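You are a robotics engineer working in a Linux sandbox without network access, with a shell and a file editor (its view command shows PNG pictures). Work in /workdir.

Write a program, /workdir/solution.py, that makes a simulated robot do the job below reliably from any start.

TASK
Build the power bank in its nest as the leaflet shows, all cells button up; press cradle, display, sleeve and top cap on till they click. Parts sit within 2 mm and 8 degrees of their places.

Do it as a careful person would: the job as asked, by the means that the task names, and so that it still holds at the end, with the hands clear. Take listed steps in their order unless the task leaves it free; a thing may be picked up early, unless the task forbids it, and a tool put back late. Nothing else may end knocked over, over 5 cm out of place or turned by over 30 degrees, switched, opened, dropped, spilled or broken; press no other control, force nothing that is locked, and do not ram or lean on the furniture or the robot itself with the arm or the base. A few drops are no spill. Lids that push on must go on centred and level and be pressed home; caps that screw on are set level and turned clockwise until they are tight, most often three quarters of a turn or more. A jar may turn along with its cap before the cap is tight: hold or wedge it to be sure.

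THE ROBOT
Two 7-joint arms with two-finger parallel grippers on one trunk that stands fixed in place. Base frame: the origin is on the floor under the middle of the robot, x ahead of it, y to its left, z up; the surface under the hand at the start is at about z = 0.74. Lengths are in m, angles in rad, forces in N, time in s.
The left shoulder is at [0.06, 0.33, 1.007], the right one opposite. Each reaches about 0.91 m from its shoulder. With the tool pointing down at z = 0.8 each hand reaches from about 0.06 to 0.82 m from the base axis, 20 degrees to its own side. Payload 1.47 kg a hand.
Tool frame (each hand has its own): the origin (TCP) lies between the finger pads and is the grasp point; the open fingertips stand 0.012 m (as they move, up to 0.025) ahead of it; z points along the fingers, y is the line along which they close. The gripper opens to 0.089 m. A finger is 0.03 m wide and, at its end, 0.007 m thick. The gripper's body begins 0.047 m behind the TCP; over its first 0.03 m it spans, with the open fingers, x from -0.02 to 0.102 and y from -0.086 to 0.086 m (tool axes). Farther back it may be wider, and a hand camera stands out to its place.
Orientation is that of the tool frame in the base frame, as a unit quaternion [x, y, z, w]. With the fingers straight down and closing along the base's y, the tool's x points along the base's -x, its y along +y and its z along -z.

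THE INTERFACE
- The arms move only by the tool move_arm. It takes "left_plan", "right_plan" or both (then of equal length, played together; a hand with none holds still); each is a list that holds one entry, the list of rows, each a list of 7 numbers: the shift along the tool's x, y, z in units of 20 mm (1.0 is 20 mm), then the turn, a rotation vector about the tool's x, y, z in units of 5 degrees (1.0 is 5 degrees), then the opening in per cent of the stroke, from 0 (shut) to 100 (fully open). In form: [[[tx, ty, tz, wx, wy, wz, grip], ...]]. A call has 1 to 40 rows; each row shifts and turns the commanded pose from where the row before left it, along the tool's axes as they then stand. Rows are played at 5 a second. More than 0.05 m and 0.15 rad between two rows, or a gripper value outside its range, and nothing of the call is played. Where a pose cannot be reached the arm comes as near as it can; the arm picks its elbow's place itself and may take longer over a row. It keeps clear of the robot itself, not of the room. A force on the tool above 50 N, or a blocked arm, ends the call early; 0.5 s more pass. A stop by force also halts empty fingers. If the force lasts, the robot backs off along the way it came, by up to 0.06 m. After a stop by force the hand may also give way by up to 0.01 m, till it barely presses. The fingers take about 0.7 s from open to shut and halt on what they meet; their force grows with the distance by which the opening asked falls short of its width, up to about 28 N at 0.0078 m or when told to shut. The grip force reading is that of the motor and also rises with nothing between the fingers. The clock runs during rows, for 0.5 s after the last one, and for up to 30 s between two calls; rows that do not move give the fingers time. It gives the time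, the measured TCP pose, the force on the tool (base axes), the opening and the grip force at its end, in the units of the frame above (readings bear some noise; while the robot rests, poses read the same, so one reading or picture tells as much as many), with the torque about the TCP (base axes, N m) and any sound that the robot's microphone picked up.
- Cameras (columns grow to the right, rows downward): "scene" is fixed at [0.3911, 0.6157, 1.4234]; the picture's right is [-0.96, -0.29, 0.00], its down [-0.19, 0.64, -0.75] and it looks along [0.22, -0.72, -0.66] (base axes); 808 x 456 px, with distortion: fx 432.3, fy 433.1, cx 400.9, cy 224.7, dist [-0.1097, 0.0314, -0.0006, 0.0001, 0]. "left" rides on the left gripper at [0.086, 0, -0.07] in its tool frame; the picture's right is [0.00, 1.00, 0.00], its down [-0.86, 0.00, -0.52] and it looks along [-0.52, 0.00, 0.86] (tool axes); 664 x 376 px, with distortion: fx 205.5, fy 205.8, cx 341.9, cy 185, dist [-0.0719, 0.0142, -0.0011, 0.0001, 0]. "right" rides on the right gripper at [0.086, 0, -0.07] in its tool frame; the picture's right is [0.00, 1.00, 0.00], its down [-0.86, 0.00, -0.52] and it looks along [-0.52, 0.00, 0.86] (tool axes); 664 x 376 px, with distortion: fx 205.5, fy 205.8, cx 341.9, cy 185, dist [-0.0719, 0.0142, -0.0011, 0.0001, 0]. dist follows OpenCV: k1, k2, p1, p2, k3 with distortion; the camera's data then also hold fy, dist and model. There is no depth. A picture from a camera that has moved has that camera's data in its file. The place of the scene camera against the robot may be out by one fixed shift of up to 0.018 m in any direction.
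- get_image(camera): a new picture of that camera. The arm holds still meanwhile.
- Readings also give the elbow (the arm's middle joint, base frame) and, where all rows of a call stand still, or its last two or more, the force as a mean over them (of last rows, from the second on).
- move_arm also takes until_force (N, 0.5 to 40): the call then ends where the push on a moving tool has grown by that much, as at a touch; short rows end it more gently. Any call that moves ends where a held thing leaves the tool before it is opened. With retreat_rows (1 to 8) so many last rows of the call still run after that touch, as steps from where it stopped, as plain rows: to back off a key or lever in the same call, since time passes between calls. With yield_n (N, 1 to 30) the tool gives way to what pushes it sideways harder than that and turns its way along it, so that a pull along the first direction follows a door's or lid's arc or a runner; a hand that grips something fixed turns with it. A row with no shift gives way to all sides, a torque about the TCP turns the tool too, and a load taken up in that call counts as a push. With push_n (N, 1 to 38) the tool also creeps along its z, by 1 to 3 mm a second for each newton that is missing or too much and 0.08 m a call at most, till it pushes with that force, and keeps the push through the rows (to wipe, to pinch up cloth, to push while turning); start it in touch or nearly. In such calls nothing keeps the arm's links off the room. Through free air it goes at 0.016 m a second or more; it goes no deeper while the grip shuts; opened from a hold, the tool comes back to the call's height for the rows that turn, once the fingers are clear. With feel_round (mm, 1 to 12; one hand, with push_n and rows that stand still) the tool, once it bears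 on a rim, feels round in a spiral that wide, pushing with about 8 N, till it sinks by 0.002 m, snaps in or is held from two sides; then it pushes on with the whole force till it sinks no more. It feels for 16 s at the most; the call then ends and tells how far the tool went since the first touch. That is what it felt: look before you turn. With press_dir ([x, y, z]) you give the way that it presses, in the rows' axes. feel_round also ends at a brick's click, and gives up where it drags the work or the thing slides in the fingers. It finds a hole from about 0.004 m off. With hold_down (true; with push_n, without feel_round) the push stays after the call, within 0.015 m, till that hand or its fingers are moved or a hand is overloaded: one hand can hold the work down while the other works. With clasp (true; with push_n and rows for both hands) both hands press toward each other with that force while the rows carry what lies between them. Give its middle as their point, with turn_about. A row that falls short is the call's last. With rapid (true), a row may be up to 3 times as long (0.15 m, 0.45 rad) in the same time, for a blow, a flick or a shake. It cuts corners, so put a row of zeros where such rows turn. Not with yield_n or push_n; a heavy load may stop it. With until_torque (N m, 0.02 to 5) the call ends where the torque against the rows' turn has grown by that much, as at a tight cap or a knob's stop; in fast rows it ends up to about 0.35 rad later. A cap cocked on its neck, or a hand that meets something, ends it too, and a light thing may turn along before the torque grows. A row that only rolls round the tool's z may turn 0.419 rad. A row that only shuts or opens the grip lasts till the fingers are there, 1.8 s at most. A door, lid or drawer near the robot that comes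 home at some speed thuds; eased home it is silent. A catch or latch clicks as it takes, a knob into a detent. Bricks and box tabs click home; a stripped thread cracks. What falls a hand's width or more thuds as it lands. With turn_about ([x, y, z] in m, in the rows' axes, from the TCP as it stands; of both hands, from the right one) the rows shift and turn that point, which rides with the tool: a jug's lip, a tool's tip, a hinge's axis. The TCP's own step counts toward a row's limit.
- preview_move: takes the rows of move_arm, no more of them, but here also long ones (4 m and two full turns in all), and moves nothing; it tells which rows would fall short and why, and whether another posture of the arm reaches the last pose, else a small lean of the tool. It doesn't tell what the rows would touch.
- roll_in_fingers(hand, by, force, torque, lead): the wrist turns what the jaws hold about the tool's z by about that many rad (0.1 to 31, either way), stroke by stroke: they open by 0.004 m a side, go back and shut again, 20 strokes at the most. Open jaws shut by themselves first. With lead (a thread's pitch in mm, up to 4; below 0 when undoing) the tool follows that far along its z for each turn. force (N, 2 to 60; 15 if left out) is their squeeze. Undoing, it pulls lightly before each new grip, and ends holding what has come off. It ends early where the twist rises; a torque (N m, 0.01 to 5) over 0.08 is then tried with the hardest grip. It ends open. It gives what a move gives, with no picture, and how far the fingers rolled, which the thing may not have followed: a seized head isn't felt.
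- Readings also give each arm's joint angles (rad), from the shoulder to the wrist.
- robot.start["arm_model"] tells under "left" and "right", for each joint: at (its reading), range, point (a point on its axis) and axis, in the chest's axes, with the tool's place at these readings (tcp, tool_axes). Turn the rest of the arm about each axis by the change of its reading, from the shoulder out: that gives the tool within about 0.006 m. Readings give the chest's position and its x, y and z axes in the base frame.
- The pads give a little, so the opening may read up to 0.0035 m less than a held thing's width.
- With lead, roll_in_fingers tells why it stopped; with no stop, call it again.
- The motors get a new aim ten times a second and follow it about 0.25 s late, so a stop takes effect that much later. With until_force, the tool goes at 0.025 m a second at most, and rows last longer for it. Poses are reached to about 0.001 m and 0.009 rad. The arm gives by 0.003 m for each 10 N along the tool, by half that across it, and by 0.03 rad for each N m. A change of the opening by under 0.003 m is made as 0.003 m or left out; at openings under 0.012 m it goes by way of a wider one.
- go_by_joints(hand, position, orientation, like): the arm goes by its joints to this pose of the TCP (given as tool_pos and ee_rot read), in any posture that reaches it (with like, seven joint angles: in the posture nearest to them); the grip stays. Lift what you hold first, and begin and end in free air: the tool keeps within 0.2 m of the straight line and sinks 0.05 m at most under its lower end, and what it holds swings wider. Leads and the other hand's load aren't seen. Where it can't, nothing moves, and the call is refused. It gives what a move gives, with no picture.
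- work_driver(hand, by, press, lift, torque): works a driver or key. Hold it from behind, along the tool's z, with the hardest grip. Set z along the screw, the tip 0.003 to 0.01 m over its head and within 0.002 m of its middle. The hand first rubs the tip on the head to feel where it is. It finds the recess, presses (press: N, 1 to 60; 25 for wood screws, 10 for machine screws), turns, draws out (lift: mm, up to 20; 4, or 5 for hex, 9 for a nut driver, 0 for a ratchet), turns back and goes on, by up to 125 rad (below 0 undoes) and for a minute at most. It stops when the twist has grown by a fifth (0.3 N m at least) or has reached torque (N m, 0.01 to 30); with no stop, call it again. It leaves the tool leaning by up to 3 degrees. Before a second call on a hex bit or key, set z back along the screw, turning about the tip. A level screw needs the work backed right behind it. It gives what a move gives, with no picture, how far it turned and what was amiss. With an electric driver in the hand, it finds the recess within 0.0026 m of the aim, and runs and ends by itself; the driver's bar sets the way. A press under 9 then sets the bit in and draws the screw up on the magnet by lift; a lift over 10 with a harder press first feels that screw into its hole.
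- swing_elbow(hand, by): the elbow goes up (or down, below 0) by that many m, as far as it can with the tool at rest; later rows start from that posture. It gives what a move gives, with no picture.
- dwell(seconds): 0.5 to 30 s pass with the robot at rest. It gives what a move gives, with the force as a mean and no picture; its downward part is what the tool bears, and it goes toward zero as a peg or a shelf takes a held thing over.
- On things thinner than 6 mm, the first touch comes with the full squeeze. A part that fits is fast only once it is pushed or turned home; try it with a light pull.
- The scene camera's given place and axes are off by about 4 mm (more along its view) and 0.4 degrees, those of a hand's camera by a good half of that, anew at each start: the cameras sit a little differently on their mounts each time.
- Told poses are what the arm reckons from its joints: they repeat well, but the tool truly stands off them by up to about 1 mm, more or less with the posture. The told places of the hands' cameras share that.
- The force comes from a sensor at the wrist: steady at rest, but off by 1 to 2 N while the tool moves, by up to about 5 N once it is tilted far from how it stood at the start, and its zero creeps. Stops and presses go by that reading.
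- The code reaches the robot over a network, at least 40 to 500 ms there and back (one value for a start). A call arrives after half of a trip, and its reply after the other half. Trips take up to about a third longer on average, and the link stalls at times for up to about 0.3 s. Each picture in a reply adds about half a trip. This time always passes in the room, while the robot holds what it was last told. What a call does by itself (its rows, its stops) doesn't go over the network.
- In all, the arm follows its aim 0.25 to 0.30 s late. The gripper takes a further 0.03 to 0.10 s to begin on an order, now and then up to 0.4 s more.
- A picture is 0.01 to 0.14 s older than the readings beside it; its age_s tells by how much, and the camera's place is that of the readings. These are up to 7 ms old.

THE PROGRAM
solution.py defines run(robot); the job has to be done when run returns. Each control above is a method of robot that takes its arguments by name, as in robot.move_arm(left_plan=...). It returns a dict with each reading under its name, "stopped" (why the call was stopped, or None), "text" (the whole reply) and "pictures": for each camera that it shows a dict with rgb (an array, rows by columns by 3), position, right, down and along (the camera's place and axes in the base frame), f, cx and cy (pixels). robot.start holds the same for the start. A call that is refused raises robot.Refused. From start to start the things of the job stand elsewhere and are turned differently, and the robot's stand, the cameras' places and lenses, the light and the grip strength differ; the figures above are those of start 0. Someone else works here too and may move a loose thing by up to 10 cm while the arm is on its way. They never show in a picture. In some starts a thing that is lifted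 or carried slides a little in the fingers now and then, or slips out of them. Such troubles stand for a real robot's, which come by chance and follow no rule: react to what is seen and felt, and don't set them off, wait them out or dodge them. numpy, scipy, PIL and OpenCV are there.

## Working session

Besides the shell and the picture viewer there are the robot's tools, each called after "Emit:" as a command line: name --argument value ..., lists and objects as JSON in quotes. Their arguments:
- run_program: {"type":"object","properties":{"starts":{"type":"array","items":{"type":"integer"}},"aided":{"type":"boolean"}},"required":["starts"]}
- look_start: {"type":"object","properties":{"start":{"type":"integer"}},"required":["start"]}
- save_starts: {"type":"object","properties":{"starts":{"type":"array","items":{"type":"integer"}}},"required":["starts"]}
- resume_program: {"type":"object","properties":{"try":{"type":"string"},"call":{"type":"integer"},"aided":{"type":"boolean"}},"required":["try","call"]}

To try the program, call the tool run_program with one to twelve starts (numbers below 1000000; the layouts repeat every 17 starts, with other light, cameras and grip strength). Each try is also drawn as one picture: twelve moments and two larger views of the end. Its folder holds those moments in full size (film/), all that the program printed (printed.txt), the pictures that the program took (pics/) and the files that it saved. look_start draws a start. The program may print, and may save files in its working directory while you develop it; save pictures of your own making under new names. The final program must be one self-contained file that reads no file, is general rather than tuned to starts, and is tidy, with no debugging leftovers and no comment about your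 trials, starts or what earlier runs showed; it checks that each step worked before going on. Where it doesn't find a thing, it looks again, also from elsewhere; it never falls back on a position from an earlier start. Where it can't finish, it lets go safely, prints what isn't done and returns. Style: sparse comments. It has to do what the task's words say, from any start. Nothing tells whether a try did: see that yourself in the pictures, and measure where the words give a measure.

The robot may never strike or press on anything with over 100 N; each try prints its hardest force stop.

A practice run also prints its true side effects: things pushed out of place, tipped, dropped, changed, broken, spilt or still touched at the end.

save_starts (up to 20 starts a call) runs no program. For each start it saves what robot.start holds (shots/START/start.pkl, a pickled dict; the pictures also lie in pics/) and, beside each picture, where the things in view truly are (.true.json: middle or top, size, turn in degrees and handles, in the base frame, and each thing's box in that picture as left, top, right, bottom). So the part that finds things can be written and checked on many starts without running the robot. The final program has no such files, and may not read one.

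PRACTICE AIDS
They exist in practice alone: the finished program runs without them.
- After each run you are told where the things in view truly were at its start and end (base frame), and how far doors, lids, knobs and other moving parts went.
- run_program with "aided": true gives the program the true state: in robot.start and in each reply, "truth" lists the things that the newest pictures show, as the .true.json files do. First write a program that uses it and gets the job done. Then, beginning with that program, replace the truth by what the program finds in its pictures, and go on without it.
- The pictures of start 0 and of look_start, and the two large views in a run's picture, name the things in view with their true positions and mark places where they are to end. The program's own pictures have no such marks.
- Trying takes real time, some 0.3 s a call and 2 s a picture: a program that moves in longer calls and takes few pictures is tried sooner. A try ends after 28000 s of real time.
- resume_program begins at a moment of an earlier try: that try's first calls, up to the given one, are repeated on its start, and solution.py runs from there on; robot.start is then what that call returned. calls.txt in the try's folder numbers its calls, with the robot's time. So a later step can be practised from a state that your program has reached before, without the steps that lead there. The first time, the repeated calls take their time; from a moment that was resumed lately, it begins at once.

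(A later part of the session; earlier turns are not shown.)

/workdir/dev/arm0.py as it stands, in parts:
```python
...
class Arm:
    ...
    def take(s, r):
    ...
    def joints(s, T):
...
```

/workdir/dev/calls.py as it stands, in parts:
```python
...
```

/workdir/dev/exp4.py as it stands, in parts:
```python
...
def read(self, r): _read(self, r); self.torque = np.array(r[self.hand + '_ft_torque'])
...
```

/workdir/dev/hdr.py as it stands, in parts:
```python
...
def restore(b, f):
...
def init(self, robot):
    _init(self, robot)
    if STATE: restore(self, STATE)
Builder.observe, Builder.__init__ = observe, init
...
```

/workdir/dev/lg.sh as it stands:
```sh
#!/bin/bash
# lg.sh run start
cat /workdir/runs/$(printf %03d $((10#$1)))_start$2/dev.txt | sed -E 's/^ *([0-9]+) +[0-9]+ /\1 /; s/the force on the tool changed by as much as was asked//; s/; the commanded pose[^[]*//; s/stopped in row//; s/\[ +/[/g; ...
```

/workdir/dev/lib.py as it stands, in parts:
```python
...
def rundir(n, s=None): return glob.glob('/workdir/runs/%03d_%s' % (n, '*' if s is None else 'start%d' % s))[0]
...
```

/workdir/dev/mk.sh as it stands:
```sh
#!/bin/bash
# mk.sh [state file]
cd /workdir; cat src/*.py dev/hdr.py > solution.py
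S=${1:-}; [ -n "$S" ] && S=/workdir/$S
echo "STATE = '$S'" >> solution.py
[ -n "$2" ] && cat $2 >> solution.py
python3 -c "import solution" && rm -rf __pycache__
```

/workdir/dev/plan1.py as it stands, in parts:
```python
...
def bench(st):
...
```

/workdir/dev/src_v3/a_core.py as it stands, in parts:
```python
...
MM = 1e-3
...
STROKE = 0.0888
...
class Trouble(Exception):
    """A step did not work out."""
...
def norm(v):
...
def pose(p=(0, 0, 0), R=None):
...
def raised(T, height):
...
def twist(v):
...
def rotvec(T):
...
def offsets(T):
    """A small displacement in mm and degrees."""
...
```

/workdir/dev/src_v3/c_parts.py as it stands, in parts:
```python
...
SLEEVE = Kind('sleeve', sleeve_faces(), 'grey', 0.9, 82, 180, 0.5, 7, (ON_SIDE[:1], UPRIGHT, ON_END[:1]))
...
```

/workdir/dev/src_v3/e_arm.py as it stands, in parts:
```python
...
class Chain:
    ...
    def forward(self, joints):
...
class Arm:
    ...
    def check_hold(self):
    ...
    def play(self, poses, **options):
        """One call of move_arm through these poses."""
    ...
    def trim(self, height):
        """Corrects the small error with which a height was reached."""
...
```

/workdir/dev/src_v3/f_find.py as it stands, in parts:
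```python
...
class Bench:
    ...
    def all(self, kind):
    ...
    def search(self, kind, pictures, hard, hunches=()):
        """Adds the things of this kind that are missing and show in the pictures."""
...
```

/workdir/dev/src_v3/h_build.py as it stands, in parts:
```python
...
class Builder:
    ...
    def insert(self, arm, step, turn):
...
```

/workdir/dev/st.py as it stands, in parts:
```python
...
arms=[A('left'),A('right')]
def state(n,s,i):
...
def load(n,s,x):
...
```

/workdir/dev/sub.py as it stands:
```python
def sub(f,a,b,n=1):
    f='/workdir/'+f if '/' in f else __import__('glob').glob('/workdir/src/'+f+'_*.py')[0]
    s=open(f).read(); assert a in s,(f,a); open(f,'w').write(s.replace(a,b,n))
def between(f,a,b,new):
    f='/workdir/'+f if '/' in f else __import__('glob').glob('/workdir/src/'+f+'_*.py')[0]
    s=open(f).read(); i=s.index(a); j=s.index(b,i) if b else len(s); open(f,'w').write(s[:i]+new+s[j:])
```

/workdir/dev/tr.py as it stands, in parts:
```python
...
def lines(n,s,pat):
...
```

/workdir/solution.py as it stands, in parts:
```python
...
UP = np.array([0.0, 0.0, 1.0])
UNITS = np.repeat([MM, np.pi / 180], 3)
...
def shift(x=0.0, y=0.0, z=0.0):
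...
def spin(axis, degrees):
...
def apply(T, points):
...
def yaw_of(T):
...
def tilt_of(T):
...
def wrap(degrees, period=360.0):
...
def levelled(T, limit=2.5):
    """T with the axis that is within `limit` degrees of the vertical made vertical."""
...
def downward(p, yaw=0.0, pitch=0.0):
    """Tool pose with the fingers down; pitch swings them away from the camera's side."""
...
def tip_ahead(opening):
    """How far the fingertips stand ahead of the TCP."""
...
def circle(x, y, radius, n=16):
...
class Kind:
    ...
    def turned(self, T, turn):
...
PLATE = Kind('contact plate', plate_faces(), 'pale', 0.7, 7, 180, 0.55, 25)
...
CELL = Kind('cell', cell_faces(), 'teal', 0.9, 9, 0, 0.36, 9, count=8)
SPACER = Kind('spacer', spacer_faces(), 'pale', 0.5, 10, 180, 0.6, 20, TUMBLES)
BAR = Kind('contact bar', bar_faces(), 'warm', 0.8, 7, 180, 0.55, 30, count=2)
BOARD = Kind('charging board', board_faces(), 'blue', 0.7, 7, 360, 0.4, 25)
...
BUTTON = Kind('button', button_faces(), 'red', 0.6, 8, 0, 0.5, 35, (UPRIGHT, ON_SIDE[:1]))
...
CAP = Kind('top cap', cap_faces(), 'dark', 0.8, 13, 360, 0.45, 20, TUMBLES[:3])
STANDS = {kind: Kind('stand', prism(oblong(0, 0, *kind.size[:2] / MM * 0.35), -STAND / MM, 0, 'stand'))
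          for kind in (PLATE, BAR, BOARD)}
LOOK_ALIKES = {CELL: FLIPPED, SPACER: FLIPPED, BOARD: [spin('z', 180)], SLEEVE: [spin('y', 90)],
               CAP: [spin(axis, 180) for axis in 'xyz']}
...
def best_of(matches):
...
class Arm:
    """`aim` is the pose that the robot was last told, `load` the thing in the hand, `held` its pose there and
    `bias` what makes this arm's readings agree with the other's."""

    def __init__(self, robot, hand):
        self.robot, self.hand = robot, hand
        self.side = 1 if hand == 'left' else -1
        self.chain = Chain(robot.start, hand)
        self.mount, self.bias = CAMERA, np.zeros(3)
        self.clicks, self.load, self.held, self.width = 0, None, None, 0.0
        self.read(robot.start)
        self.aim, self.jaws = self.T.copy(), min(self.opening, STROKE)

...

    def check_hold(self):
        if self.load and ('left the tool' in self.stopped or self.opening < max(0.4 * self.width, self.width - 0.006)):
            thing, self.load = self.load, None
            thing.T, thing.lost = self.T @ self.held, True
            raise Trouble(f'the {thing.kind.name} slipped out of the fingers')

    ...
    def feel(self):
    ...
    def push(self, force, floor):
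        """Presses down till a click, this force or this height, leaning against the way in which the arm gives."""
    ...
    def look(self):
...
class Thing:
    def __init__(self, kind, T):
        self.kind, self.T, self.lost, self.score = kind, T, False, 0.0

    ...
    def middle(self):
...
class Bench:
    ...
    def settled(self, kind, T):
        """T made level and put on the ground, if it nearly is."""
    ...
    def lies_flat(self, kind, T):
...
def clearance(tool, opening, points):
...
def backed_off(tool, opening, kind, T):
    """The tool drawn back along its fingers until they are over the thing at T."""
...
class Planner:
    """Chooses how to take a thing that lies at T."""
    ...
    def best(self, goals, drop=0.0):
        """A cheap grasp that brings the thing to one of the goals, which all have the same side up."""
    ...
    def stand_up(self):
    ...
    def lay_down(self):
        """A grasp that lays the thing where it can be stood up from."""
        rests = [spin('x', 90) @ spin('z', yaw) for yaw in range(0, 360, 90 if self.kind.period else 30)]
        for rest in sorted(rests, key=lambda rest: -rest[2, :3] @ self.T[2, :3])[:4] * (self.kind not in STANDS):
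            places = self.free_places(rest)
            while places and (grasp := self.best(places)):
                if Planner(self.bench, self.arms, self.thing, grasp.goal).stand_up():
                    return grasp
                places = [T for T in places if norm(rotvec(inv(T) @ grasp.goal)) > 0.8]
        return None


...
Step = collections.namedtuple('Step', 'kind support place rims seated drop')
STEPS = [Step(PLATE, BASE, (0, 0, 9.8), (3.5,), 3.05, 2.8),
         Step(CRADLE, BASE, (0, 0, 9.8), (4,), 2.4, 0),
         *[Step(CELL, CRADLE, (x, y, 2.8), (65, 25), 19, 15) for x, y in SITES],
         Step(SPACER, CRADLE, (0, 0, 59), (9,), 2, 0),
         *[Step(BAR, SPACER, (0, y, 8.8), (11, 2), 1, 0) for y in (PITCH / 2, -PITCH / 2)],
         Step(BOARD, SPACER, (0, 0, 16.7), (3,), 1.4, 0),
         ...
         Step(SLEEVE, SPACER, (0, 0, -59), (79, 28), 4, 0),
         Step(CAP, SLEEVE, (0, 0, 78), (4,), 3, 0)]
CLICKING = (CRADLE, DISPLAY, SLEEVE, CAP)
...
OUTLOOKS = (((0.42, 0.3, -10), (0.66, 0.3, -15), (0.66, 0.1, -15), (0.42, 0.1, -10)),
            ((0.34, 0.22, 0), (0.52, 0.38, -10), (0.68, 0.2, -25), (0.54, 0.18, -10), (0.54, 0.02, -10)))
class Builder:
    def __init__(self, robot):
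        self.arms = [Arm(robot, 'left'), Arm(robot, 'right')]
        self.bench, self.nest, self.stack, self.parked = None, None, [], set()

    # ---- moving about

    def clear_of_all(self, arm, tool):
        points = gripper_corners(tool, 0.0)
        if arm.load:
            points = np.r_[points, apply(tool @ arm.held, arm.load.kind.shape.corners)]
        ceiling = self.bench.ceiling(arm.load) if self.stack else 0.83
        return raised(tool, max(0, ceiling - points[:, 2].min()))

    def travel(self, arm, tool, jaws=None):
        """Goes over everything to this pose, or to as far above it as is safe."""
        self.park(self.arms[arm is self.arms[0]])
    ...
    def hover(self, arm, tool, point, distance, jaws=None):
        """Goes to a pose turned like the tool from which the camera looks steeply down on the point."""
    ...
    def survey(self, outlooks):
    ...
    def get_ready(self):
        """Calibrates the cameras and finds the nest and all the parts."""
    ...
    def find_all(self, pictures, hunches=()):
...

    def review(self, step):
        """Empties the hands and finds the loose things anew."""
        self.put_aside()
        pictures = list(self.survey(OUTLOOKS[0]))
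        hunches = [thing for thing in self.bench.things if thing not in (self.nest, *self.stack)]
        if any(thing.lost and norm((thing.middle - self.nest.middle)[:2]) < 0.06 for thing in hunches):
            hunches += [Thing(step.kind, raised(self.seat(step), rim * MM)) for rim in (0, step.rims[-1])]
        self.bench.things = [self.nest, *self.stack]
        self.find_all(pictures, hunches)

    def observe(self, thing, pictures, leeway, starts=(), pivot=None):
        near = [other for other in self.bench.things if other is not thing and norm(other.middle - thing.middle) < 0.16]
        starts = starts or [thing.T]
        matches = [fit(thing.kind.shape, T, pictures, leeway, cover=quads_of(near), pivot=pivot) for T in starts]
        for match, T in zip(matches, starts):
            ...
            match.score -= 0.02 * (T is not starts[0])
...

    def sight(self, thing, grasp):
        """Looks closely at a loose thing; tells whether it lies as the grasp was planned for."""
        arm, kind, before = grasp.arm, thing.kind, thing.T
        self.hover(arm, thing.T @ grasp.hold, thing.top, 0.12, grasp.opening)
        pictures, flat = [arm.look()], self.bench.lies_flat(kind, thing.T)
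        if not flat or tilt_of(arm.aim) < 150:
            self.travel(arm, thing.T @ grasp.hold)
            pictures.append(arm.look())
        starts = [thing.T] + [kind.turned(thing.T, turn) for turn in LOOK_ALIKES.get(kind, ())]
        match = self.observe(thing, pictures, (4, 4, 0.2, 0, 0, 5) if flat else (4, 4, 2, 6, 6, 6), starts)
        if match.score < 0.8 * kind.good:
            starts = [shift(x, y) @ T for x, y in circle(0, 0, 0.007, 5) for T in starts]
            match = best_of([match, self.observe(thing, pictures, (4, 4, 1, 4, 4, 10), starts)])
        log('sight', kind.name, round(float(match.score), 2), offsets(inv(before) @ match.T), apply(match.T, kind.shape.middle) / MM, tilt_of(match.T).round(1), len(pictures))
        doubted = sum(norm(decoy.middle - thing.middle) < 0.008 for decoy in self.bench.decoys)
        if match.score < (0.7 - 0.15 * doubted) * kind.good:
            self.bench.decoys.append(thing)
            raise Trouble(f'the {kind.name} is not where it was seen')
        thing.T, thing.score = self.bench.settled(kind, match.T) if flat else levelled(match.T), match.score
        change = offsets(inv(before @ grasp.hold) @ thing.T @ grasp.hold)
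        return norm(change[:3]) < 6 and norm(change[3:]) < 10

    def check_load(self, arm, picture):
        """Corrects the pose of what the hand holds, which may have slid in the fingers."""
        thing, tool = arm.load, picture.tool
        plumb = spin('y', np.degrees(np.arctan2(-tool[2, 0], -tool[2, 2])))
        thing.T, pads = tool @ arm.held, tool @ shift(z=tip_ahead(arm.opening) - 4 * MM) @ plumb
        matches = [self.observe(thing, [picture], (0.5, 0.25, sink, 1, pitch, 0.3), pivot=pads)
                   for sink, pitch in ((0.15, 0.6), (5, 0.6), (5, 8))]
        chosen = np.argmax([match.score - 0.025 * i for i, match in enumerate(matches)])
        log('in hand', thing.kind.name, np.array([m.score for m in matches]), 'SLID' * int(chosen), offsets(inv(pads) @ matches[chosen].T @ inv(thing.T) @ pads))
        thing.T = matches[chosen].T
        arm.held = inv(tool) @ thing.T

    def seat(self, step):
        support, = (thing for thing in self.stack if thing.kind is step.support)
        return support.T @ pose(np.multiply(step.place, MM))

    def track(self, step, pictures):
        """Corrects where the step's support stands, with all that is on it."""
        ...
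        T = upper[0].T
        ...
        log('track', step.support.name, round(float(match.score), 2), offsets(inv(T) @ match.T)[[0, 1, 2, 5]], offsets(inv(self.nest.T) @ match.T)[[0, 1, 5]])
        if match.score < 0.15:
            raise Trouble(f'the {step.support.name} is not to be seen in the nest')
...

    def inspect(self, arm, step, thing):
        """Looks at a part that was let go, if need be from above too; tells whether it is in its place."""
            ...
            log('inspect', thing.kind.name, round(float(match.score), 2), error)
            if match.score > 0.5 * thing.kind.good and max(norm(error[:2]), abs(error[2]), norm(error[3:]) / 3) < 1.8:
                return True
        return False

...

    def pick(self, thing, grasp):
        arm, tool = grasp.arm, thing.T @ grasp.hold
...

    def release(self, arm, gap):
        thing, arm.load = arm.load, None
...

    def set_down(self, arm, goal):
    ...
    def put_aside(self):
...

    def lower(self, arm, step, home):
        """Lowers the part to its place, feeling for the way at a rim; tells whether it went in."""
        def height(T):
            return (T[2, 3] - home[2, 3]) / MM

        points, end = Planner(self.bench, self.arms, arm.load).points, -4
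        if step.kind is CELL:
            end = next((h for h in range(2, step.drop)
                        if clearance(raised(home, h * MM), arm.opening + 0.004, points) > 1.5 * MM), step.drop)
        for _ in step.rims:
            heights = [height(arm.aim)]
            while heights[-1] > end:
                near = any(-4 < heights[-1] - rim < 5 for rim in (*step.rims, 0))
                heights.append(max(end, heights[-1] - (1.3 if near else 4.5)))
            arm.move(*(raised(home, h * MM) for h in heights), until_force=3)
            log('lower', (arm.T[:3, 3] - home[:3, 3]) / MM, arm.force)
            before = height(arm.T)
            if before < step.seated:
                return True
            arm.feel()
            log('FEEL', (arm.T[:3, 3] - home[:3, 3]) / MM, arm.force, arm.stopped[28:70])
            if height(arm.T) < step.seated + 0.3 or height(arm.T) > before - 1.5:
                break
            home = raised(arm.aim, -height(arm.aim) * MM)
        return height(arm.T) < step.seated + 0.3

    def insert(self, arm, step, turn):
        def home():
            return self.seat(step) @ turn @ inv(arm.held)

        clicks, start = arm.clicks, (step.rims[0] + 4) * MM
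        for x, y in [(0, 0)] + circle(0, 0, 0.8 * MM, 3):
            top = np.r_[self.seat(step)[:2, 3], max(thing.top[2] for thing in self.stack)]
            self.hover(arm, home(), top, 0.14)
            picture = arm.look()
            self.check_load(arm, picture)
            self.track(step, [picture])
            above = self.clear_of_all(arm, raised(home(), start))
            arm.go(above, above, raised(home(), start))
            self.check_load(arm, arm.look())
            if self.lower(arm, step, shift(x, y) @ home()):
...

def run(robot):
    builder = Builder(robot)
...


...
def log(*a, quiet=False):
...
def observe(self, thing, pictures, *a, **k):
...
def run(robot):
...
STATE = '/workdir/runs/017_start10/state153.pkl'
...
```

```bash
cd /workdir; cat > /tmp/e1.py <<'E'
import sys; sys.path.insert(0,'/workdir/dev')
from sub import *
between('e','    def play(self','    def trim(self','''    def play(self, poses, **options):
        """One call of move_arm through these poses; gives those that are left after a stop."""
        poses = [self.aim] + poses
        steps = [inv(a) @ b for a, b in zip(poses, poses[1:])]
        rows = [[*(s[:3, 3] / 0.02).tolist(), *(rotvec(s) / np.radians(5)).tolist(), 100 * self.jaws / STROKE]
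                for s in steps]
        try:
            self.read(self.robot.move_arm(**{self.hand + '_plan': [np.round(rows, 6).tolist()]}, **options))
        except self.robot.Refused as refusal:
            raise Trouble(f'a move was refused: {refusal}') from None
        row = re.search(r'row (\\d+)', self.stopped)
        row = min(int(row[1]), len(rows)) if row else len(rows)
        self.aim, way = poses[row].copy(), poses[row][:3, 3] - poses[row - 1][:3, 3]
        if "row's line" in self.stopped:
            self.aim[:3, 3] += way * (way @ (self.T[:3, 3] - self.aim[:3, 3])) / (way @ way + 1e-14)
        lag = offsets(inv(self.aim) @ self.T)
        adrift = max(norm(lag[:3]) / 5, norm(lag[3:]) / 1.7) * (norm(self.force) < 2)
        if adrift > 3 and not options:
            self.stopped = self.stopped or 'a pose is out of reach'
        if adrift > 1 or 'push_n' in options or self.stopped and "row's line" not in self.stopped:
            self.aim = self.T.copy()
        self.check_hold()
        return poses[row:]

    def move(self, *stations, jaws=None, stride=0.03, **options):
        """Sets the jaws, then goes straight from station to station; tells whether it got there."""
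        poses = []
        if jaws is not None:
            self.jaws, poses = float(np.clip(jaws, 0, STROKE)), [self.aim] * 2
        for start, end in zip((self.aim, *stations), stations):
            way, turn = end[:3, 3] - start[:3, 3], rotvec(inv(start) @ end)
            n = max(1, int(np.ceil(max(norm(way) / stride, norm(turn) / 0.12) - 1e-6)))
            poses += [pose(way * i / n) @ start @ twist(np.r_[0, 0, 0, turn * i / n]) for i in range(1, n + 1)]
        rest = self.play(poses[:40], **options) + poses[40:]
        if 'left the tool' in self.stopped or poses[40:] and not self.stopped:
            return self.move(*rest, stride=stride, **options)
        return not self.stopped

    def go(self, *stations, **options):
        if not self.move(*stations, **options):
            raise Trouble(f'the {self.hand} arm was stopped: {self.stopped}')

    def by_joints(self, T, joints, splits=2):
        """Goes by the joints; a way that the robot refuses is tried in two halves."""
        try:
            self.read(self.robot.go_by_joints(hand=self.hand, position=(T[:3, 3] - self.bias).tolist(),
                                              orientation=Rotation.from_matrix(T[:3, :3]).as_quat().tolist(),
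                                              like=joints.tolist()))
        except self.robot.Refused:
            if not splits:
                return self.go(T)
            halfway = (self.joints + joints) / 2
            between = self.chain.forward(halfway)[0]
            self.by_joints(raised(between, max(0, min(T[2, 3], self.T[2, 3]) - between[2, 3])), halfway, splits - 1)
            return self.by_joints(T, joints, splits - 1)
        self.aim = T.copy() if norm(T[:3, 3] - self.T[:3, 3]) < 3 * MM and not self.stopped else self.T.copy()
        self.check_hold()
        if self.stopped and 'left the tool' not in self.stopped:
            raise Trouble(f'the {self.hand} arm was stopped: {self.stopped}')

''')
E
python3 /tmp/e1.py; W=140 dev/lg.sh 17 5 | grep -n -B6 -A10 REFUSED | cut -d: -f2- | head -40; python3 dev/calls.py 017_start5 335 340 j
```

```text
186-324 inspect button 0.64 [-0.06 0. 0.04 0.16 -0.2 0.]
187-324 == STEP 16 sleeve cpu 46
188-324 grasp left STAGE 43.4 [42.9 5.69 93.34] 45 2
189-330 sight sleeve 0.61 [-1.47 -1.7 -1.44 0.39 0.07 -1.27] [446.53 -135.24 767.83] 90.4 2
190-332 last look 0.62 [0.4 0.67 0.11 0.58 -0.44 -0.07]
191-336 gripped 1.5 [0.31 -0.04 0.12] [0.1 -1.2 0.8]
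337 >>> REFUSED go_by_joints it found no way there; nothing moved
193-340 in hand sleeve [0.69 0.69 0.69] [-0.24 0.19 -0.28 -0.39 1.41 -0.16]
342 >>> REFUSED move_arm row 1 steps farther than a row can; nothing moved

196- File "solution.py", line 1621, in run
197- action()
198- ~~~~~~^^
199- File "solution.py", line 1609, in build

201- ~~~~~~~~~~~~^^^^^^
202- File "solution.py", line 1580, in advance
203- self.set_down(arm, grasp.goal)
204- ~~~~~~~~~~~~~^^^^^^^^^^^^^^^^^
--
219- ~~~~~~~~~~~~^^
 row 1 steps farther than a row can; nothing moved
223-
343 >>> REFUSED go_by_joints it found no way there; nothing moved
225-346 in hand sleeve [0.67 0.67 0.67] [0.14 -0.01 -0.13 -0.06 -0.1 -0.02]
348 >>> REFUSED move_arm row 1 steps farther than a row can; nothing moved

228- File "solution.py", line 1621, in run
229- action()
230- ~~~~~~^^
231- File "solution.py", line 1486, in put_aside
232- self.set_down(arm, places[np.argmin(costs)])
233- ~~~~~~~~~~~~~^^^^^^^^^^^^^^^^^^^^^^^^^^^^^^^
234- File "solution.py", line 1474, in set_down
235- arm.move(raised(tool, -0.004), stride=1.2 * MM, until_force=2)
236- ~~~~~~~~^^^^^^^^^^^^^^^^^^^^^^^^^^^^^^^^^^^^^^^^^^^^^^^^^^^^^^
--
335 528.6 l move 1x [-0.22  0.    0.22] g12.8  [416.9 -74.1 773.5] [0.1, -1.4, 0.9] w12.8 [  28.5   28.3    9.8  121.6   76.5   37.5 -134.1] 
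336 529.9 l move 2x [0. 0. 0.] g0.0  [416.9 -74.  773.4] [0.1, -1.2, 0.8] w1.5 [  28.5   28.3    9.8  121.6   76.5   37.5 -134.1] 
337 531.7 l move 6x [ 113.32    0.   -113.32] g0.0  [417.  -73.7 933.6] [0.6, -1.0, 0.2] w1.5 [  28.2    7.7    8.   123.    59.8   47.9 -109.6] 
338 537.4 l move 25x [-201.72   30.51 -134.82] g0.0  [653.   -5.2 982.6] [0.5, -0.9, 0.0] w1.5 [ -19.6  100.8  124.4   76.4  -83.5   87.3 -175.1] left hand out of reach, approached as far as the arm can: row 20 (row 20: joint 7 at its end (1 is at the shou
339 538.6 l move 6x [ 1.65 81.95  2.19] g0.0  [653.8  -4.9 981.5] [0.2, -0.4, 0.0] w1.5 [ -16.7  104.4  130.5   76.2  -89.4   91.7 -175.4] left hand out of reach, approached as far as the arm can: row 1 (row 1: joint 7 at its end (1 is at the should
340 pic left
```

```bash
cd /workdir; cat > /tmp/p1.py <<'E'
import sys; sys.path.insert(0,'/workdir/dev')
from tr import *
for n in (13,14,15,16,17):
  for s in range(17):
    if not os.path.exists(rundir(n,s)+'/dev.txt'): continue
    L=lines(n,s,'== STEP 16')
    if not L: continue
    try: B=state(n,s,L[0][0])
    except Exception as e: continue
    sl=B.bench.all(SLEEVE)
    if not sl: continue
    z=sl[0].T[:3,2]
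    c17=lines(n,s,'== STEP 17'); end=c17[0][0] if c17 else 9999
    g=[l.split()[4] for c,l in lines(n,s,' grasp ') if L[0][0]<=c<end]
    snap=[c for c,l in lines(n,s,'heard: snap') if L[0][0]<=c<=end]
    low=[re.findall(r'-?\d+\.\d*',l.split('lower')[1])[2] for c,l in lines(n,s,' lower ') if L[0][0]<=c<=end]
    print(n,s,'axis az %.0f'%np.degrees(np.arctan2(z[1],z[0])),(sl[0].middle/MM).round(),g[:5],snap,low[:3])
E
python3 /tmp/p1.py; python3 - <<'E'
import json,glob
for s in range(17):
    for f in sorted(glob.glob(f'/workdir/shots/{s}/**/*.true.json',recursive=True)):
        d=json.load(open(f)); d=d if isinstance(d,list) else d.get('things',d)
        t=[x for x in d if 'sleeve' in x['name']]
        if t: print(s,{k:v for k,v in t[0].items() if k not in('box','name')}); break
E
```

```text
5 {'centre': [0.446, -0.134, 0.769], 'size': [0.088, 0.047, 0.082], 'yaw': -14.0, 'tilt': 90, 'foot_top_z': [0.746, 0.793]}
13 {'centre': [0.457, -0.186, 0.767], 'size': [0.088, 0.047, 0.082], 'yaw': 85.0, 'tilt': 85, 'foot_top_z': [0.74, 0.794]}
16 {'centre': [0.544, -0.244, 0.769], 'size': [0.088, 0.047, 0.082], 'yaw': 12.0, 'tilt': 90, 'foot_top_z': [0.746, 0.793]}Traceback (most recent call last):
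  File "/tmp/p1.py", line 5, in <module>
    if not os.path.exists(rundir(n,s)+'/dev.txt'): continue
                          ~~~~~~^^^^^
  File "/workdir/dev/lib.py", line 12, in rundir
    def rundir(n, s=None): return glob.glob('/workdir/runs/%03d_%s' % (n, '*' if s is None else 'start%d' % s))[0]
                                  ~~~~~~~~~~~~~~~~~~~~~~~~~~~~~~~~~~~~~~~~~~~~~~~~~~~~~~~~~~~~~~~~~~~~~~~~~~~~~^^^
IndexError: list index out of range
```

```bash
cd /workdir; sed -i "s#if not os.path.exists(rundir(n,s)+'/dev.txt')#if not os.path.exists('runs/%03d_start%d/dev.txt'%(n,s))#" /tmp/p1.py; python3 /tmp/p1.py
```

```text
15 9 axis az -88 [ 509. -149.  769.] ['STAGE', 'direct'] [675] ['1.31']
17 0 axis az -37 [503. -88. 770.] ['STAGE', 'STAGE', 'STAGE', 'direct'] [] ['68.11']
17 2 axis az -31 [ 456. -215.  770.] ['STAGE', 'direct'] [] ['0.02']
17 3 axis az -50 [ 450. -188.  769.] ['STAGE', 'STAGE', 'direct', 'STAGE'] [] ['68.92', '28.02']
17 5 axis az 76 [ 445. -134.  770.] ['STAGE'] [] []
17 8 axis az -33 [ 504. -144.  770.] ['STAGE', 'direct'] [397] ['1.06']
17 12 axis az -83 [370. -23. 763.] ['STAGE', 'direct'] [410] ['1.05']
17 13 axis az -5 [ 457. -185.  767.] ['STAGE', 'direct'] [366] ['26.3']
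17 15 axis az -74 [475.  17. 769.] ['STAGE', 'direct'] [] ['68.63']
```

```bash
cd /workdir; cat > /tmp/e2.py <<'E'
import sys; sys.path.insert(0,'/workdir/dev')
from sub import *
sub('h',"Step(CAP, SLEEVE, (0, 0, 78), (4,), 3, 0)]","Step(CAP, SPACER, (0, 0, 19), (4,), 3, 0)]")
sub('h',"""        self.bench, self.nest, self.stack, self.parked = None, None, [], set()
""","""        self.bench, self.nest, self.stack, self.parked = None, None, [], set()

    @property
    def clicked(self):
        return any(arm.clicks for arm in self.arms)

    def loose(self, kind):
        return [thing for thing in self.bench.all(kind) if thing not in self.stack]

    def seat(self, step):
        support, = (thing for thing in self.stack if thing.kind is step.support)
        return support.T @ pose(np.multiply(step.place, MM))
""")
sub('h',"""    def seat(self, step):
        support, = (thing for thing in self.stack if thing.kind is step.support)
        return support.T @ pose(np.multiply(step.place, MM))

    def track(""","    def track(")
between('h','    def review(self','    def observe(','''    def review(self, step):
        """Empties the hands and finds the loose things anew."""
        self.put_aside()
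        pictures = list(self.survey(OUTLOOKS[0]))
        hunches = [thing for thing in self.bench.things if thing not in (self.nest, *self.stack)]
        if any(thing.lost and norm((thing.middle - self.nest.middle)[:2]) < 0.06 for thing in hunches):
            hunches += [Thing(step.kind, raised(self.seat(step), rim * MM)) for rim in (0, step.rims[-1])]
        sleeves, self.bench.things = self.loose(SLEEVE), [self.nest, *self.stack]
        self.find_all(pictures, hunches)
        for before, sleeve in zip(sleeves, self.loose(SLEEVE)):
            sleeve.T = SLEEVE.turned(sleeve.T, spin('y', 180 * (sleeve.T[:3, 2] @ before.T[:3, 2] < 0)))

''')
between('h','    def sight(self','    def track(','''    def sight(self, thing, grasp):
        """Looks closely at a loose thing; gives the pictures if it lies as the grasp was planned for."""
        arm, kind, before = grasp.arm, thing.kind, thing.T
        self.hover(arm, thing.T @ grasp.hold, thing.top, 0.12, grasp.opening)
        pictures, flat = [arm.look()], self.bench.lies_flat(kind, thing.T)
        if not flat or tilt_of(arm.aim) < 150:
            self.travel(arm, thing.T @ grasp.hold)
            pictures.append(arm.look())
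        starts = [thing.T] + [kind.turned(thing.T, turn) for turn in LOOK_ALIKES.get(kind, ())]
        match = self.observe(thing, pictures, (4, 4, 0.2, 0, 0, 5) if flat else (4, 4, 2, 6, 6, 6), starts)
        if match.score < 0.8 * kind.good:
            starts = [shift(x, y) @ T for x, y in circle(0, 0, 0.007, 5) for T in starts]
            match = best_of([match, self.observe(thing, pictures, (4, 4, 1, 4, 4, 10), starts)])
        log('sight', kind.name, round(float(match.score), 2), offsets(inv(before) @ match.T), apply(match.T, kind.shape.middle) / MM, tilt_of(match.T).round(1), len(pictures))
        doubted = sum(norm(decoy.middle - thing.middle) < 0.008 for decoy in self.bench.decoys)
        if match.score < (0.7 - 0.15 * doubted) * kind.good:
            self.bench.decoys.append(thing)
            raise Trouble(f'the {kind.name} is not where it was seen')
        thing.T, thing.score = self.bench.settled(kind, match.T) if flat else levelled(match.T), match.score
        change = offsets(inv(before @ grasp.hold) @ thing.T @ grasp.hold)
        return pictures if norm(change[:3]) < 6 and norm(change[3:]) < 10 else None

    def check_load(self, arm, picture):
        """Corrects the pose of what the hand holds, which may have slid down or swung in the fingers."""
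        thing, tool = arm.load, picture.tool
        plumb = spin('y', np.degrees(np.arctan2(-tool[2, 0], -tool[2, 2])))
        thing.T, pads = tool @ arm.held, tool @ shift(z=tip_ahead(arm.opening) - 4 * MM) @ plumb
        matches = []
        for sink, swing in itertools.product((0.15, 5), (0.6, 8)):
            match = self.observe(thing, [picture], (0.5, 0.25, sink, 1, swing, 0.3), pivot=pads)
            risen = (inv(pads) @ match.T @ inv(tool @ arm.taken) @ pads)[2, 3] < -0.5 * MM
            match.score -= 0.025 * (swing > 1) + (1 if risen else 0.025) * (sink > 1)
            matches.append(match)
        log('in hand', thing.kind.name, np.array([m.score for m in matches]), ['', 'SWUNG', 'SLID', 'SLIDSWUNG'][matches.index(best_of(matches))], offsets(inv(pads) @ best_of(matches).T @ inv(thing.T) @ pads))
        thing.T = best_of(matches).T
        arm.held = inv(tool) @ thing.T

''')
sub('h',"if match.score < 0.15:","if match.score < 0.15 or norm((match.T - self.nest.T)[:2, 3]) > 4 * MM:")
sub('h',"""            if match.score > 0.5 * thing.kind.good and max(norm(error[:2]), abs(error[2]), norm(error[3:]) / 3) < 1.8:
                return True
""","""            near = max(norm(error[:2]), abs(error[2]), norm(error[3:]) / 3) < 1.8 and error[2] < step.seated
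            if near and match.score > 0.5 * thing.kind.good:
                return True
""")
between('h','    def pick(self','    def release(','''    def pick(self, thing, grasp, pictures):
        """Takes hold of a thing and lifts it a little; tells whether it came free."""
        arm, kind = grasp.arm, thing.kind
        away = backed_off(thing.T @ grasp.hold, grasp.opening, kind, thing.T)
        above = self.clear_of_all(arm, away)
        arm.go(above, above, away)
        last = arm.look()
        match = self.observe(thing, [last], (2, 2, 0.2, 0.5, 0.5, 3))
        log('last look', round(float(match.score), 2), offsets(inv(thing.T) @ match.T))
        if norm(apply(match.T, kind.shape.middle) - thing.middle) > 1.2 * MM:
            both = self.observe(thing, [*pictures, last], (2, 2, 2, 3, 3, 3))
            log('BOTH', round(float(both.score), 2), offsets(inv(thing.T) @ both.T))
            if both.score > 0.4 * (thing.score + match.score):
                thing.T = both.T
                arm.go(away := backed_off(thing.T @ grasp.hold, grasp.opening, kind, thing.T))
        if match.score < 0.45 * thing.score or norm(apply(match.T, kind.shape.middle) - thing.middle) > 3 * MM:
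            raise Trouble(f'the {kind.name} has moved')
        tool = thing.T @ grasp.hold
        if arm.move(tool, stride=0.004, until_force=5):
            arm.trim(tool[2, 3])
        reached = norm(offsets(inv(tool) @ arm.T)[[0, 2]]) < 2
        if reached:
            arm.move(jaws=grasp.width - 0.009)
        log('gripped', round(arm.opening / MM, 1), offsets(inv(tool) @ arm.T)[:3], arm.force)
        if not reached or abs(arm.opening - grasp.width) > 1.3 * MM + 0.01 * grasp.width:
            arm.go(away, jaws=grasp.opening)
            raise Trouble(f'the {kind.name} was missed')
        miss = offsets(inv(tool) @ arm.T) * (1, 0, 1, 0, 1, 0)
        arm.take(thing, inv(grasp.hold @ twist(miss * UNITS)))
        if arm.force[2] > 2.5 or arm.move(raised(arm.aim, 0.008), stride=0.004, until_force=5 + 2 * thing.stuck):
            return True
        log('STUCK', arm.force)
        thing.stuck += 1
        arm.move(tool)
        self.release(arm, grasp.opening - grasp.width)
        return False

''')
between('h','    def lower(self','def run(robot)','''    def lower(self, arm, step, home):
        """Lowers the part to its place, feeling for the way at a rim; tells how many mm it stayed above it."""
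        def height(T):
            return (T[2, 3] - home[2, 3]) / MM

        points, end = Planner(self.bench, self.arms, arm.load).points, -4
        if step.kind is CELL:
            end = next((h for h in range(2, step.drop)
                        if clearance(raised(home, h * MM), arm.opening + 0.004, points) > 1.5 * MM), step.drop)
        for _ in step.rims:
            heights = [height(arm.aim)]
            while heights[-1] > end:
                near = any(-4 < heights[-1] - rim < 5 for rim in (*step.rims, 0))
                heights.append(max(end, heights[-1] - (1.3 if near else 4.5)))
            arm.move(*(raised(home, h * MM) for h in heights), until_force=3)
            log('lower', (arm.T[:3, 3] - home[:3, 3]) / MM, arm.force)
            before = height(arm.T)
            if before < step.seated or self.clicked and step.kind in CLICKING:
                break
            arm.feel()
            log('FEEL', (arm.T[:3, 3] - home[:3, 3]) / MM, arm.force, arm.stopped[28:70])
            if height(arm.T) < step.seated + 0.3 or height(arm.T) > before - 1.5:
                break
            home = raised(arm.aim, -height(arm.aim) * MM)
        return height(arm.T)

    def insert(self, arm, step, turn):
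        """Brings the held part into its place, or so near to it that it can be pressed in."""
        def home():
            return self.seat(step) @ turn @ inv(arm.held)

        kind, start = step.kind, (step.rims[0] + 4) * MM
        for tries, (x, y) in enumerate([(0, 0)] + circle(0, 0, 0.8 * MM, 3)):
            top = np.r_[self.seat(step)[:2, 3], max(thing.top[2] for thing in self.stack)]
            self.hover(arm, home(), top, 0.14)
            picture = arm.look()
            self.check_load(arm, picture)
            self.track(step, [picture])
            above = self.clear_of_all(arm, raised(home(), start))
            arm.go(above, above, raised(home(), start))
            self.check_load(arm, arm.look())
            aim = shift(x, y) @ home()
            height = self.lower(arm, step, aim)
            astray = norm((arm.T - aim)[:2, 3]) > 3 * MM and kind not in (CELL, BAR, SLEEVE)
            if height < (4 if kind is BAR else step.seated + (2 if tries == 3 else 0.3)) and not astray:
                if kind in CLICKING and height < step.seated + 0.3 and not self.clicked:
                    arm.push(19 if kind is SLEEVE else 36, aim[2, 3] - 3 * MM)
                return
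            arm.go(raised(arm.aim, 3 * MM), raised(aim, (height + 3) * MM), raised(aim, start), stride=0.004)
        raise Trouble(f'the {kind.name} does not go in')

    def across(self, arm, point):
        """The pose at this point that has the fingers down and closing across the power bank."""
        return downward(point, yaw_of(self.stack[:3][-1].T) % 180 - 90 + 90 * arm.side)

    def press(self, arm, step, thing):
        """Presses a part home with the fingertips, rubbing it in if it lies on a rim; tells whether it got there."""
        kind = step.kind
        height = {PLATE: 0.0031, SPACER: 0.0104}.get(kind, kind.size[2])
        tool = self.across(arm, np.r_[thing.top[:2], self.seat(step)[2, 3] + height + tip_ahead(0)])
        self.travel(arm, tool, 0.0)
        arm.move(raised(tool, -0.004), stride=2 * MM, until_force=3)
        log('TOUCH', (arm.T[:3, 3] - tool[:3, 3]) / MM, arm.force)

        def gap():
            return (arm.T[2, 3] - tool[2, 3]) / MM

        if (step.seated + 0.3 if kind in CLICKING else 1.3) < gap() < step.rims[-1] + 2:
            arm.feel()
            log('RUB', (arm.T[:3, 3] - tool[:3, 3]) / MM, arm.force, arm.stopped[28:70])
        if kind in CLICKING:
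            if -1.5 < gap() < step.seated + 1 and not self.clicked:
                arm.push(41, tool[2, 3] - 3 * MM)
            return self.clicked
        if kind in (CELL, SPACER) and 1.3 < gap() < step.seated + 3:
            arm.push(20, tool[2, 3])
        return abs(gap()) < 1.3

    def press_sleeve(self, arm, step, sleeve):
        """Presses with the roots of the fingers. The sleeve latches only one way up and looks the same both ways,
        so without a click it is taken off and set aside as a thing that stands on its head."""
        sleeve.T = self.seat(step)
        tool = self.across(arm, sleeve.top - 0.038 * UP)
        self.travel(arm, tool, 0.058)
        arm.go(tool, stride=0.005, until_force=5)
        arm.move(jaws=0.038)
        arm.push(41, tool[2, 3] - 6 * MM)
        arm.go(tool, jaws=0.054)
        if self.clicked:
            return True
        arm.move(jaws=0.038)
        log('DEEP', round(arm.opening / MM, 1), arm.force)
        arm.take(sleeve, inv(arm.T) @ SLEEVE.turned(sleeve.T, spin('y', 180)))
        arm.go(raised(tool, 0.085), stride=0.004)
        self.put_aside()
        return False

    # ---- the steps

    def plan(self, step):
        """A part for this step and a grasp that brings it to its place or, failing that, to a better place."""
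        def awkward(thing):
            distance = norm((thing.middle - self.nest.middle)[:2])
            return thing.stuck, distance < 0.04 and tilt_of(thing.T) < 5, tilt_of(thing.T) > 20 and distance > 0.07, distance

        goals = [self.seat(step) @ spin('z', yaw) for yaw in range(0, 360, step.kind.period or 45)]
        for thing in sorted(self.loose(step.kind), key=awkward):
            planner = Planner(self.bench, self.arms, thing)
            grasp = planner.best(goals, step.drop * MM) if tilt_of(thing.T) < 50 else None
            if not grasp or grasp.cost > 10:
                detour = planner.stand_up()
                then = detour and Planner(self.bench, self.arms, thing, detour.goal).best(goals, step.drop * MM)
                if then and (not grasp or then.cost < grasp.cost - 6):
                    return thing, detour, False
            if grasp:
                return thing, grasp, True
            if detour := planner.lay_down():
                return thing, detour, False
        raise Trouble(f'the {step.kind.name} ' + ('cannot be taken hold of' if self.loose(step.kind) else 'is not to be seen'))

    def finish(self, arm, step, thing):
        """Checks a part that was let go at its place and presses it if need be; tells whether it is home."""
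        kind = step.kind
        done = self.clicked if kind in CLICKING else self.inspect(arm, step, thing)
        seat = self.seat(step)
        error = offsets(inv(seat) @ thing.T) * (1, 1, 0, 0, 0, 1) * (done and kind in (PLATE, SPACER, BAR, BOARD))
        if not done and kind not in (BOARD, BUTTON) and norm(thing.middle[:2] - seat[:2, 3]) < 3.5 * MM:
            done = (self.press_sleeve if kind is SLEEVE else self.press)(arm, step, thing)
        if done:
            thing.T = seat @ twist(error * UNITS)
            self.stack.append(thing)
        return done

    def advance(self, step):
        """One go at a step; tells whether the part is in its place by now."""
        for thing in self.loose(step.kind):
            error = inv(self.seat(step)) @ thing.T
            askew = max(tilt_of(error), abs(wrap(yaw_of(error), step.kind.period or 1)))
            if norm(error[:2, 3]) < 3.5 * MM and askew < 6 and error[2, 3] < (step.seated + 2) * MM:
                arm = min(self.arms, key=lambda arm: arm in self.parked)
                self.hover(arm, self.across(arm, thing.top), thing.top, 0.13)
                if self.finish(arm, step, thing):
                    return True
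        thing, grasp, direct = self.plan(step)
        arm, turn = grasp.arm, inv(self.seat(step)) @ grasp.goal
        log('grasp', arm.hand, 'direct' if direct else 'STAGE', round(grasp.cost, 1), grasp.hold[:3, 3] / MM, round(180 - tilt_of(thing.T @ grasp.hold)), round(grasp.width / MM))
        pictures = self.sight(thing, grasp)
        if not pictures or not self.pick(thing, grasp, pictures):
            return False
        if not direct:
            self.set_down(arm, grasp.goal)
            return False
        self.insert(arm, step, turn)
        self.release(arm, 0.004)
        done = self.finish(arm, step, thing)
        if not done and step.kind is not SLEEVE:
            raise Trouble(f'the {step.kind.name} is not home')
        return done

    def build(self):
        """Works through the steps, looking over the table again after each mishap."""
        mishaps, goes, in_doubt = 0, 0, False
        while len(self.stack) <= len(STEPS) and mishaps < 8 and goes < 24:
            goes += 1
            try:
                if not self.stack:
                    self.get_ready()
                step = STEPS[len(self.stack) - 1]
                if in_doubt:
                    self.review(step)
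                in_doubt = False
                log.save(self)
                if self.advance(step):
                    mishaps = goes = self.arms[0].clicks = self.arms[1].clicks = 0
            except Trouble as trouble:
                print(f'{trouble}; looking again')
                log('TROUBLE', trouble)
                mishaps, in_doubt = mishaps + 1, True


''')
sub('e',"""        self.clicks, self.load, self.held, self.width = 0, None, None, 0.0
""","""        self.clicks, self.load, self.held, self.taken, self.width = 0, None, None, None, 0.0
""")
sub('e',"""    def check_hold(self):""","""    def take(self, thing, held):
        self.load, self.held, self.taken, self.width = thing, held, held, self.opening

    def check_hold(self):""")
sub('e','''`held` its pose there and
    `bias` what makes''','''`held` its pose there
    (`taken` at first) and `bias` what makes''')
sub('f',"self.kind, self.T, self.lost, self.score = kind, T, False, 0.0","self.kind, self.T, self.lost, self.stuck, self.score = kind, T, False, 0, 0.0")
sub('g',"""for yaw in range(0, 360, 90 if self.kind.period else 30)]
        for rest in sorted(rests, key=lambda rest: -rest[2, :3] @ self.T[2, :3])[:4] * (self.kind not in STANDS):""","""for yaw in range(0, 360, 90 if self.kind.period else 30)]
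        rests.sort(key=lambda rest: -rest[2, :3] @ self.T[2, :3] - 0.1 * abs(rest[2, 0]) * (self.kind is SLEEVE))
        for rest in rests[:4] * (self.kind not in STANDS):""")
E
python3 /tmp/e2.py && dev/mk.sh && python3 dev/flake.py solution.py | head; cat dev/plan1.py
```

```text
unused local lid z
unused local lid shade
unused local band z0
unused local band inner
unused local band z1
unused local band shade
unused local circle x
unused local circle y
unused local genexpr .0
unused local moved x
import sys; sys.path.insert(0,'/workdir/dev')
from st import *
def bench(st):
    b=Bench.__new__(Bench); b.mat,lf,th=pickle.load(open('/workdir/dev/bench%d.pkl'%st,'rb')); b.things=[Thing(KN[n],T) for n,T in th]; b.table=.74
    if st in(0,4,8): lf=shift(*b.things[0].T[:2,3],.74)@shift(.194)
    b.leaflet=Thing(LEAFLET,lf); b.stands=[Thing(STANDS[t.kind],t.T) for t in b.things if t.kind in STANDS]
    return b
steps=[(PLATE,0,0,0,2.8),(CRADLE,0,0,0,0)]+[(CELL,x,y,2.8,15) for x,y in SITES]+[(SPACER,0,0,59,0),(BAR,0,10.2,67.8,0),(BAR,0,-10.2,67.8,0),(BOARD,0,0,75.7,0),(DISPLAY,6,0,77.4,0),(BUTTON,28.9,0,77.4,0),(SLEEVE,0,0,0,0),(CAP,0,0,78.1,0)]
if __name__=='__main__':
  for st in map(int,sys.argv[1:]):
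    b=bench(st); N=b.things[0].T; done=[]; out=[]; t0=time.time()
    for k,x,y,z,drop in steps:
        seat=N@shift(x*MM,y*MM,(z+9.8)*MM); goals=[seat@spin('z',a) for a in range(0,360,k.period or 45)]
        th=min([t for t in b.all(k) if t not in done],key=lambda t:norm(t.T[:3,3]-N[:3,3])+(tilt_of(t.T)>20))
        for rep in range(4):
            t1=time.time(); P=Planner(b,arms,th); g=P.best(goals,drop*MM) if tilt_of(th.T)<50 else None; tag=''
            if not g: g=P.stand_up(); tag='UP'
            if not g: g=P.lay_down(); tag='LAY'
            if not g: out.append(k.name+' NONE'); break
            if tag or g.cost>3 or time.time()-t1>3: out.append('%s%s:%s%.1f/%d/w%d(%.0fs)'%(tag,k.name.split()[-1],g.arm.hand[0],g.cost,180-tilt_of(th.T@g.hold),g.width/MM,time.time()-t1))
            th.T=g.goal
            if not tag: break
        th.T=seat; done.append(th)
    print(st,'%.0fs'%(time.time()-t0),' '.join(out),flush=True)
```

```bash
cd /workdir; cat > /tmp/e3.py <<'E'
import sys; sys.path.insert(0,'/workdir/dev')
from sub import *
sub('h',"yaw_of(self.stack[:3][-1].T) % 180 - 90 + 90 * arm.side","yaw_of(self.stack[-1].T) + 90 + 90 * arm.side")
sub('h',"""        arm.go(tool, jaws=0.054)
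        if self.clicked:
            return True
        arm.move(jaws=0.038)
        log('DEEP', round(arm.opening / MM, 1), arm.force)
        arm.take(sleeve, inv(arm.T) @ SLEEVE.turned(sleeve.T, spin('y', 180)))
        arm.go(raised(tool, 0.085), stride=0.004)
        self.put_aside()
        return False
""","""        arm.go(tool, jaws=0.054)
        if not self.clicked:
            arm.move(jaws=0.038)
            log('DEEP', round(arm.opening / MM, 1), arm.force)
            arm.take(sleeve, inv(arm.T) @ SLEEVE.turned(sleeve.T, spin('y', 180)))
        arm.go(raised(tool, 0.085), stride=0.004 if arm.load else 0.02)
        self.put_aside()
        return self.clicked
""")
E
python3 /tmp/e3.py; dev/mk.sh; cat > dev/plan2.py <<'E'
import sys; sys.path.insert(0,'/workdir/dev')
from plan1 import *
for st in map(int,sys.argv[1:]):
    b=bench(st); N=b.things[0].T; done=[]
    for k,x,y,z,drop in steps[:-2]:
        th=[t for t in b.all(k) if t not in done][0]; th.T=N@shift(x*MM,y*MM,(z+9.8)*MM); done.append(th)
    sl,=b.all(SLEEVE); out=[]
    for flip in (0,180):
        t0=time.time(); T=SLEEVE.turned(sl.T,spin('y',flip)); g=Planner(b,arms,sl,T).stand_up()
        out.append('%s %.1f/%d/w%d (%.0fs)'%(g.arm.hand[0],g.cost,180-tilt_of(T@g.hold),g.width/MM,time.time()-t0) if g else 'none')
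    print(st,out,flush=True)
E
python3 dev/plan2.py $(seq 0 16)
```

```text
0 ['r 43.8/44/w1 (1s)', 'r 42.6/45/w1 (0s)']
1 ['r 45.2/44/w1 (1s)', 'none']
2 ['r 43.8/44/w1 (0s)', 'r 42.1/45/w1 (0s)']
3 ['r 43.5/44/w1 (0s)', 'r 42.4/45/w1 (0s)']
4 ['none', 'none']
5 ['l 43.4/45/w1 (0s)', 'r 42.1/44/w1 (0s)']
6 ['l 42.5/44/w1 (0s)', 'r 42.8/45/w1 (0s)']
7 ['r 43.2/44/w1 (0s)', 'l 43.7/45/w1 (1s)']
8 ['r 43.5/45/w1 (0s)', 'r 42.4/44/w1 (0s)']
9 ['r 43.0/45/w1 (0s)', 'l 43.9/44/w1 (0s)']
10 ['l 46.0/42/w1 (1s)', 'r 46.3/47/w1 (1s)']
11 ['l 42.7/44/w1 (0s)', 'r 42.4/45/w1 (0s)']
12 ['r 43.1/44/w1 (0s)', 'l 43.4/45/w1 (0s)']
13 ['l 43.5/42/w1 (0s)', 'none']
14 ['none', 'r 42.9/44/w1 (0s)']
15 ['r 43.2/44/w1 (0s)', 'l 43.5/45/w1 (0s)']
16 ['none', 'r 43.4/45/w1 (0s)']
```

```bash
cd /workdir; cat > dev/mk.sh <<'E'
#!/bin/bash
# mk.sh ["run_startS:call ..."] [extra.py]
cd /workdir; cat src/*.py dev/hdr.py > solution.py
echo "STATE = '${1:-}'.split()" >> solution.py
[ -n "$2" ] && cat $2 >> solution.py
python3 -c "import solution" && rm -rf __pycache__
E
python3 - <<'E'
import sys; sys.path.insert(0,'/workdir/dev')
from sub import *
sub('dev/hdr.py',"    if STATE: restore(self, STATE)","""    files = ['/workdir/runs/%s/state%s.pkl' % tuple(s.split(':')) for s in STATE]
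    if STATE: restore(self, min(files, key=lambda f: sum(norm(a.T - d['aim']) for a, d in zip(self.arms, pickle.load(open(f, 'rb'))['arms']))))""")
E
grep -n "STATE" dev/*.py | grep -v hdr | head; for s in 0 2 3 5; do grep "STEP 16" runs/017_start$s/dev.txt | awk '{printf "%s ", $1}'; echo; done; dev/mk.sh "017_start15:351 017_start0:356 017_start2:392 017_start3:686 017_start5:324"; ls runs/017_start0/state356.pkl runs/017_start2/state392.pkl runs/017_start3/state686.pkl runs/017_start5/state324.pkl
```

```text
324 331 338 356 448 474 500 526 552 
371 392 451 477 535 561 587 
632 668 686 783 820 846 872 
324 
runs/017_start0/state356.pkl
runs/017_start2/state392.pkl
runs/017_start3/state686.pkl
runs/017_start5/state324.pkl
```

Emit:
resume_program --try "017_start15" --call 351 --aided true

```text
start 15: the program ran to its end; ended at 840 s after 172 calls; force stops 1, the hardest at 52 N; side effects: none; picture: runs/023_start15/film.png
truly, at the start (base frame, m): contact plate middle [0.495, 0.195, 0.755], turned -90.0 degrees; lithium cell middle [0.554, -0.087, 0.778], turned 111.0 degrees; lithium cell middle [0.692, 0.014, 0.778], turned 92.0 degrees; lithium cell middle [0.562, -0.051, 0.778], turned 162.0 degrees; lithium cell middle [0.739, -0.176, 0.778], turned -146.0 degrees; lithium cell middle [0.59, -0.089, 0.778], turned 86.0 degrees; lithium cell middle [0.731, -0.029, 0.778], turned 20.0 degrees; lithium cell middle [0.629, 0.1, 0.778], turned 104.0 degrees; lithium cell middle [0.647, -0.199, 0.778], turned -46.0 degrees; cell spacer middle [0.712, 0.144, 0.756], turned -71.0 degrees; contact bar middle [0.485, 0.32, 0.758], turned -90.0 degrees; contact bar middle [0.53, 0.32, 0.758], turned -90.0 degrees; charging board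 middle [0.6, 0.32, 0.76], turned -90.0 degrees; power button cap middle [0.727, 0.067, 0.751], turned 55.0 degrees; cell cradle middle [0.57, 0.195, 0.76], turned -90.0 degrees; charge display middle [0.72, 0.367, 0.751], turned 115.0 degrees
truly, at the end (base frame, m): cell spacer middle [0.57, 0.066, 0.825], turned -91.0 degrees; charging board middle [0.57, 0.065, 0.837], turned -91.0 degrees; charge display middle [0.57, 0.059, 0.838], turned 90.0 degrees; metal sleeve middle [0.57, 0.065, 0.797], turned 89.0 degrees; top cap middle [0.57, 0.065, 0.841], turned -91.0 degrees; power bank base middle [0.57, 0.065, 0.755], turned -90.0 degrees
the top cap has moved; looking again
the power bank is built
```

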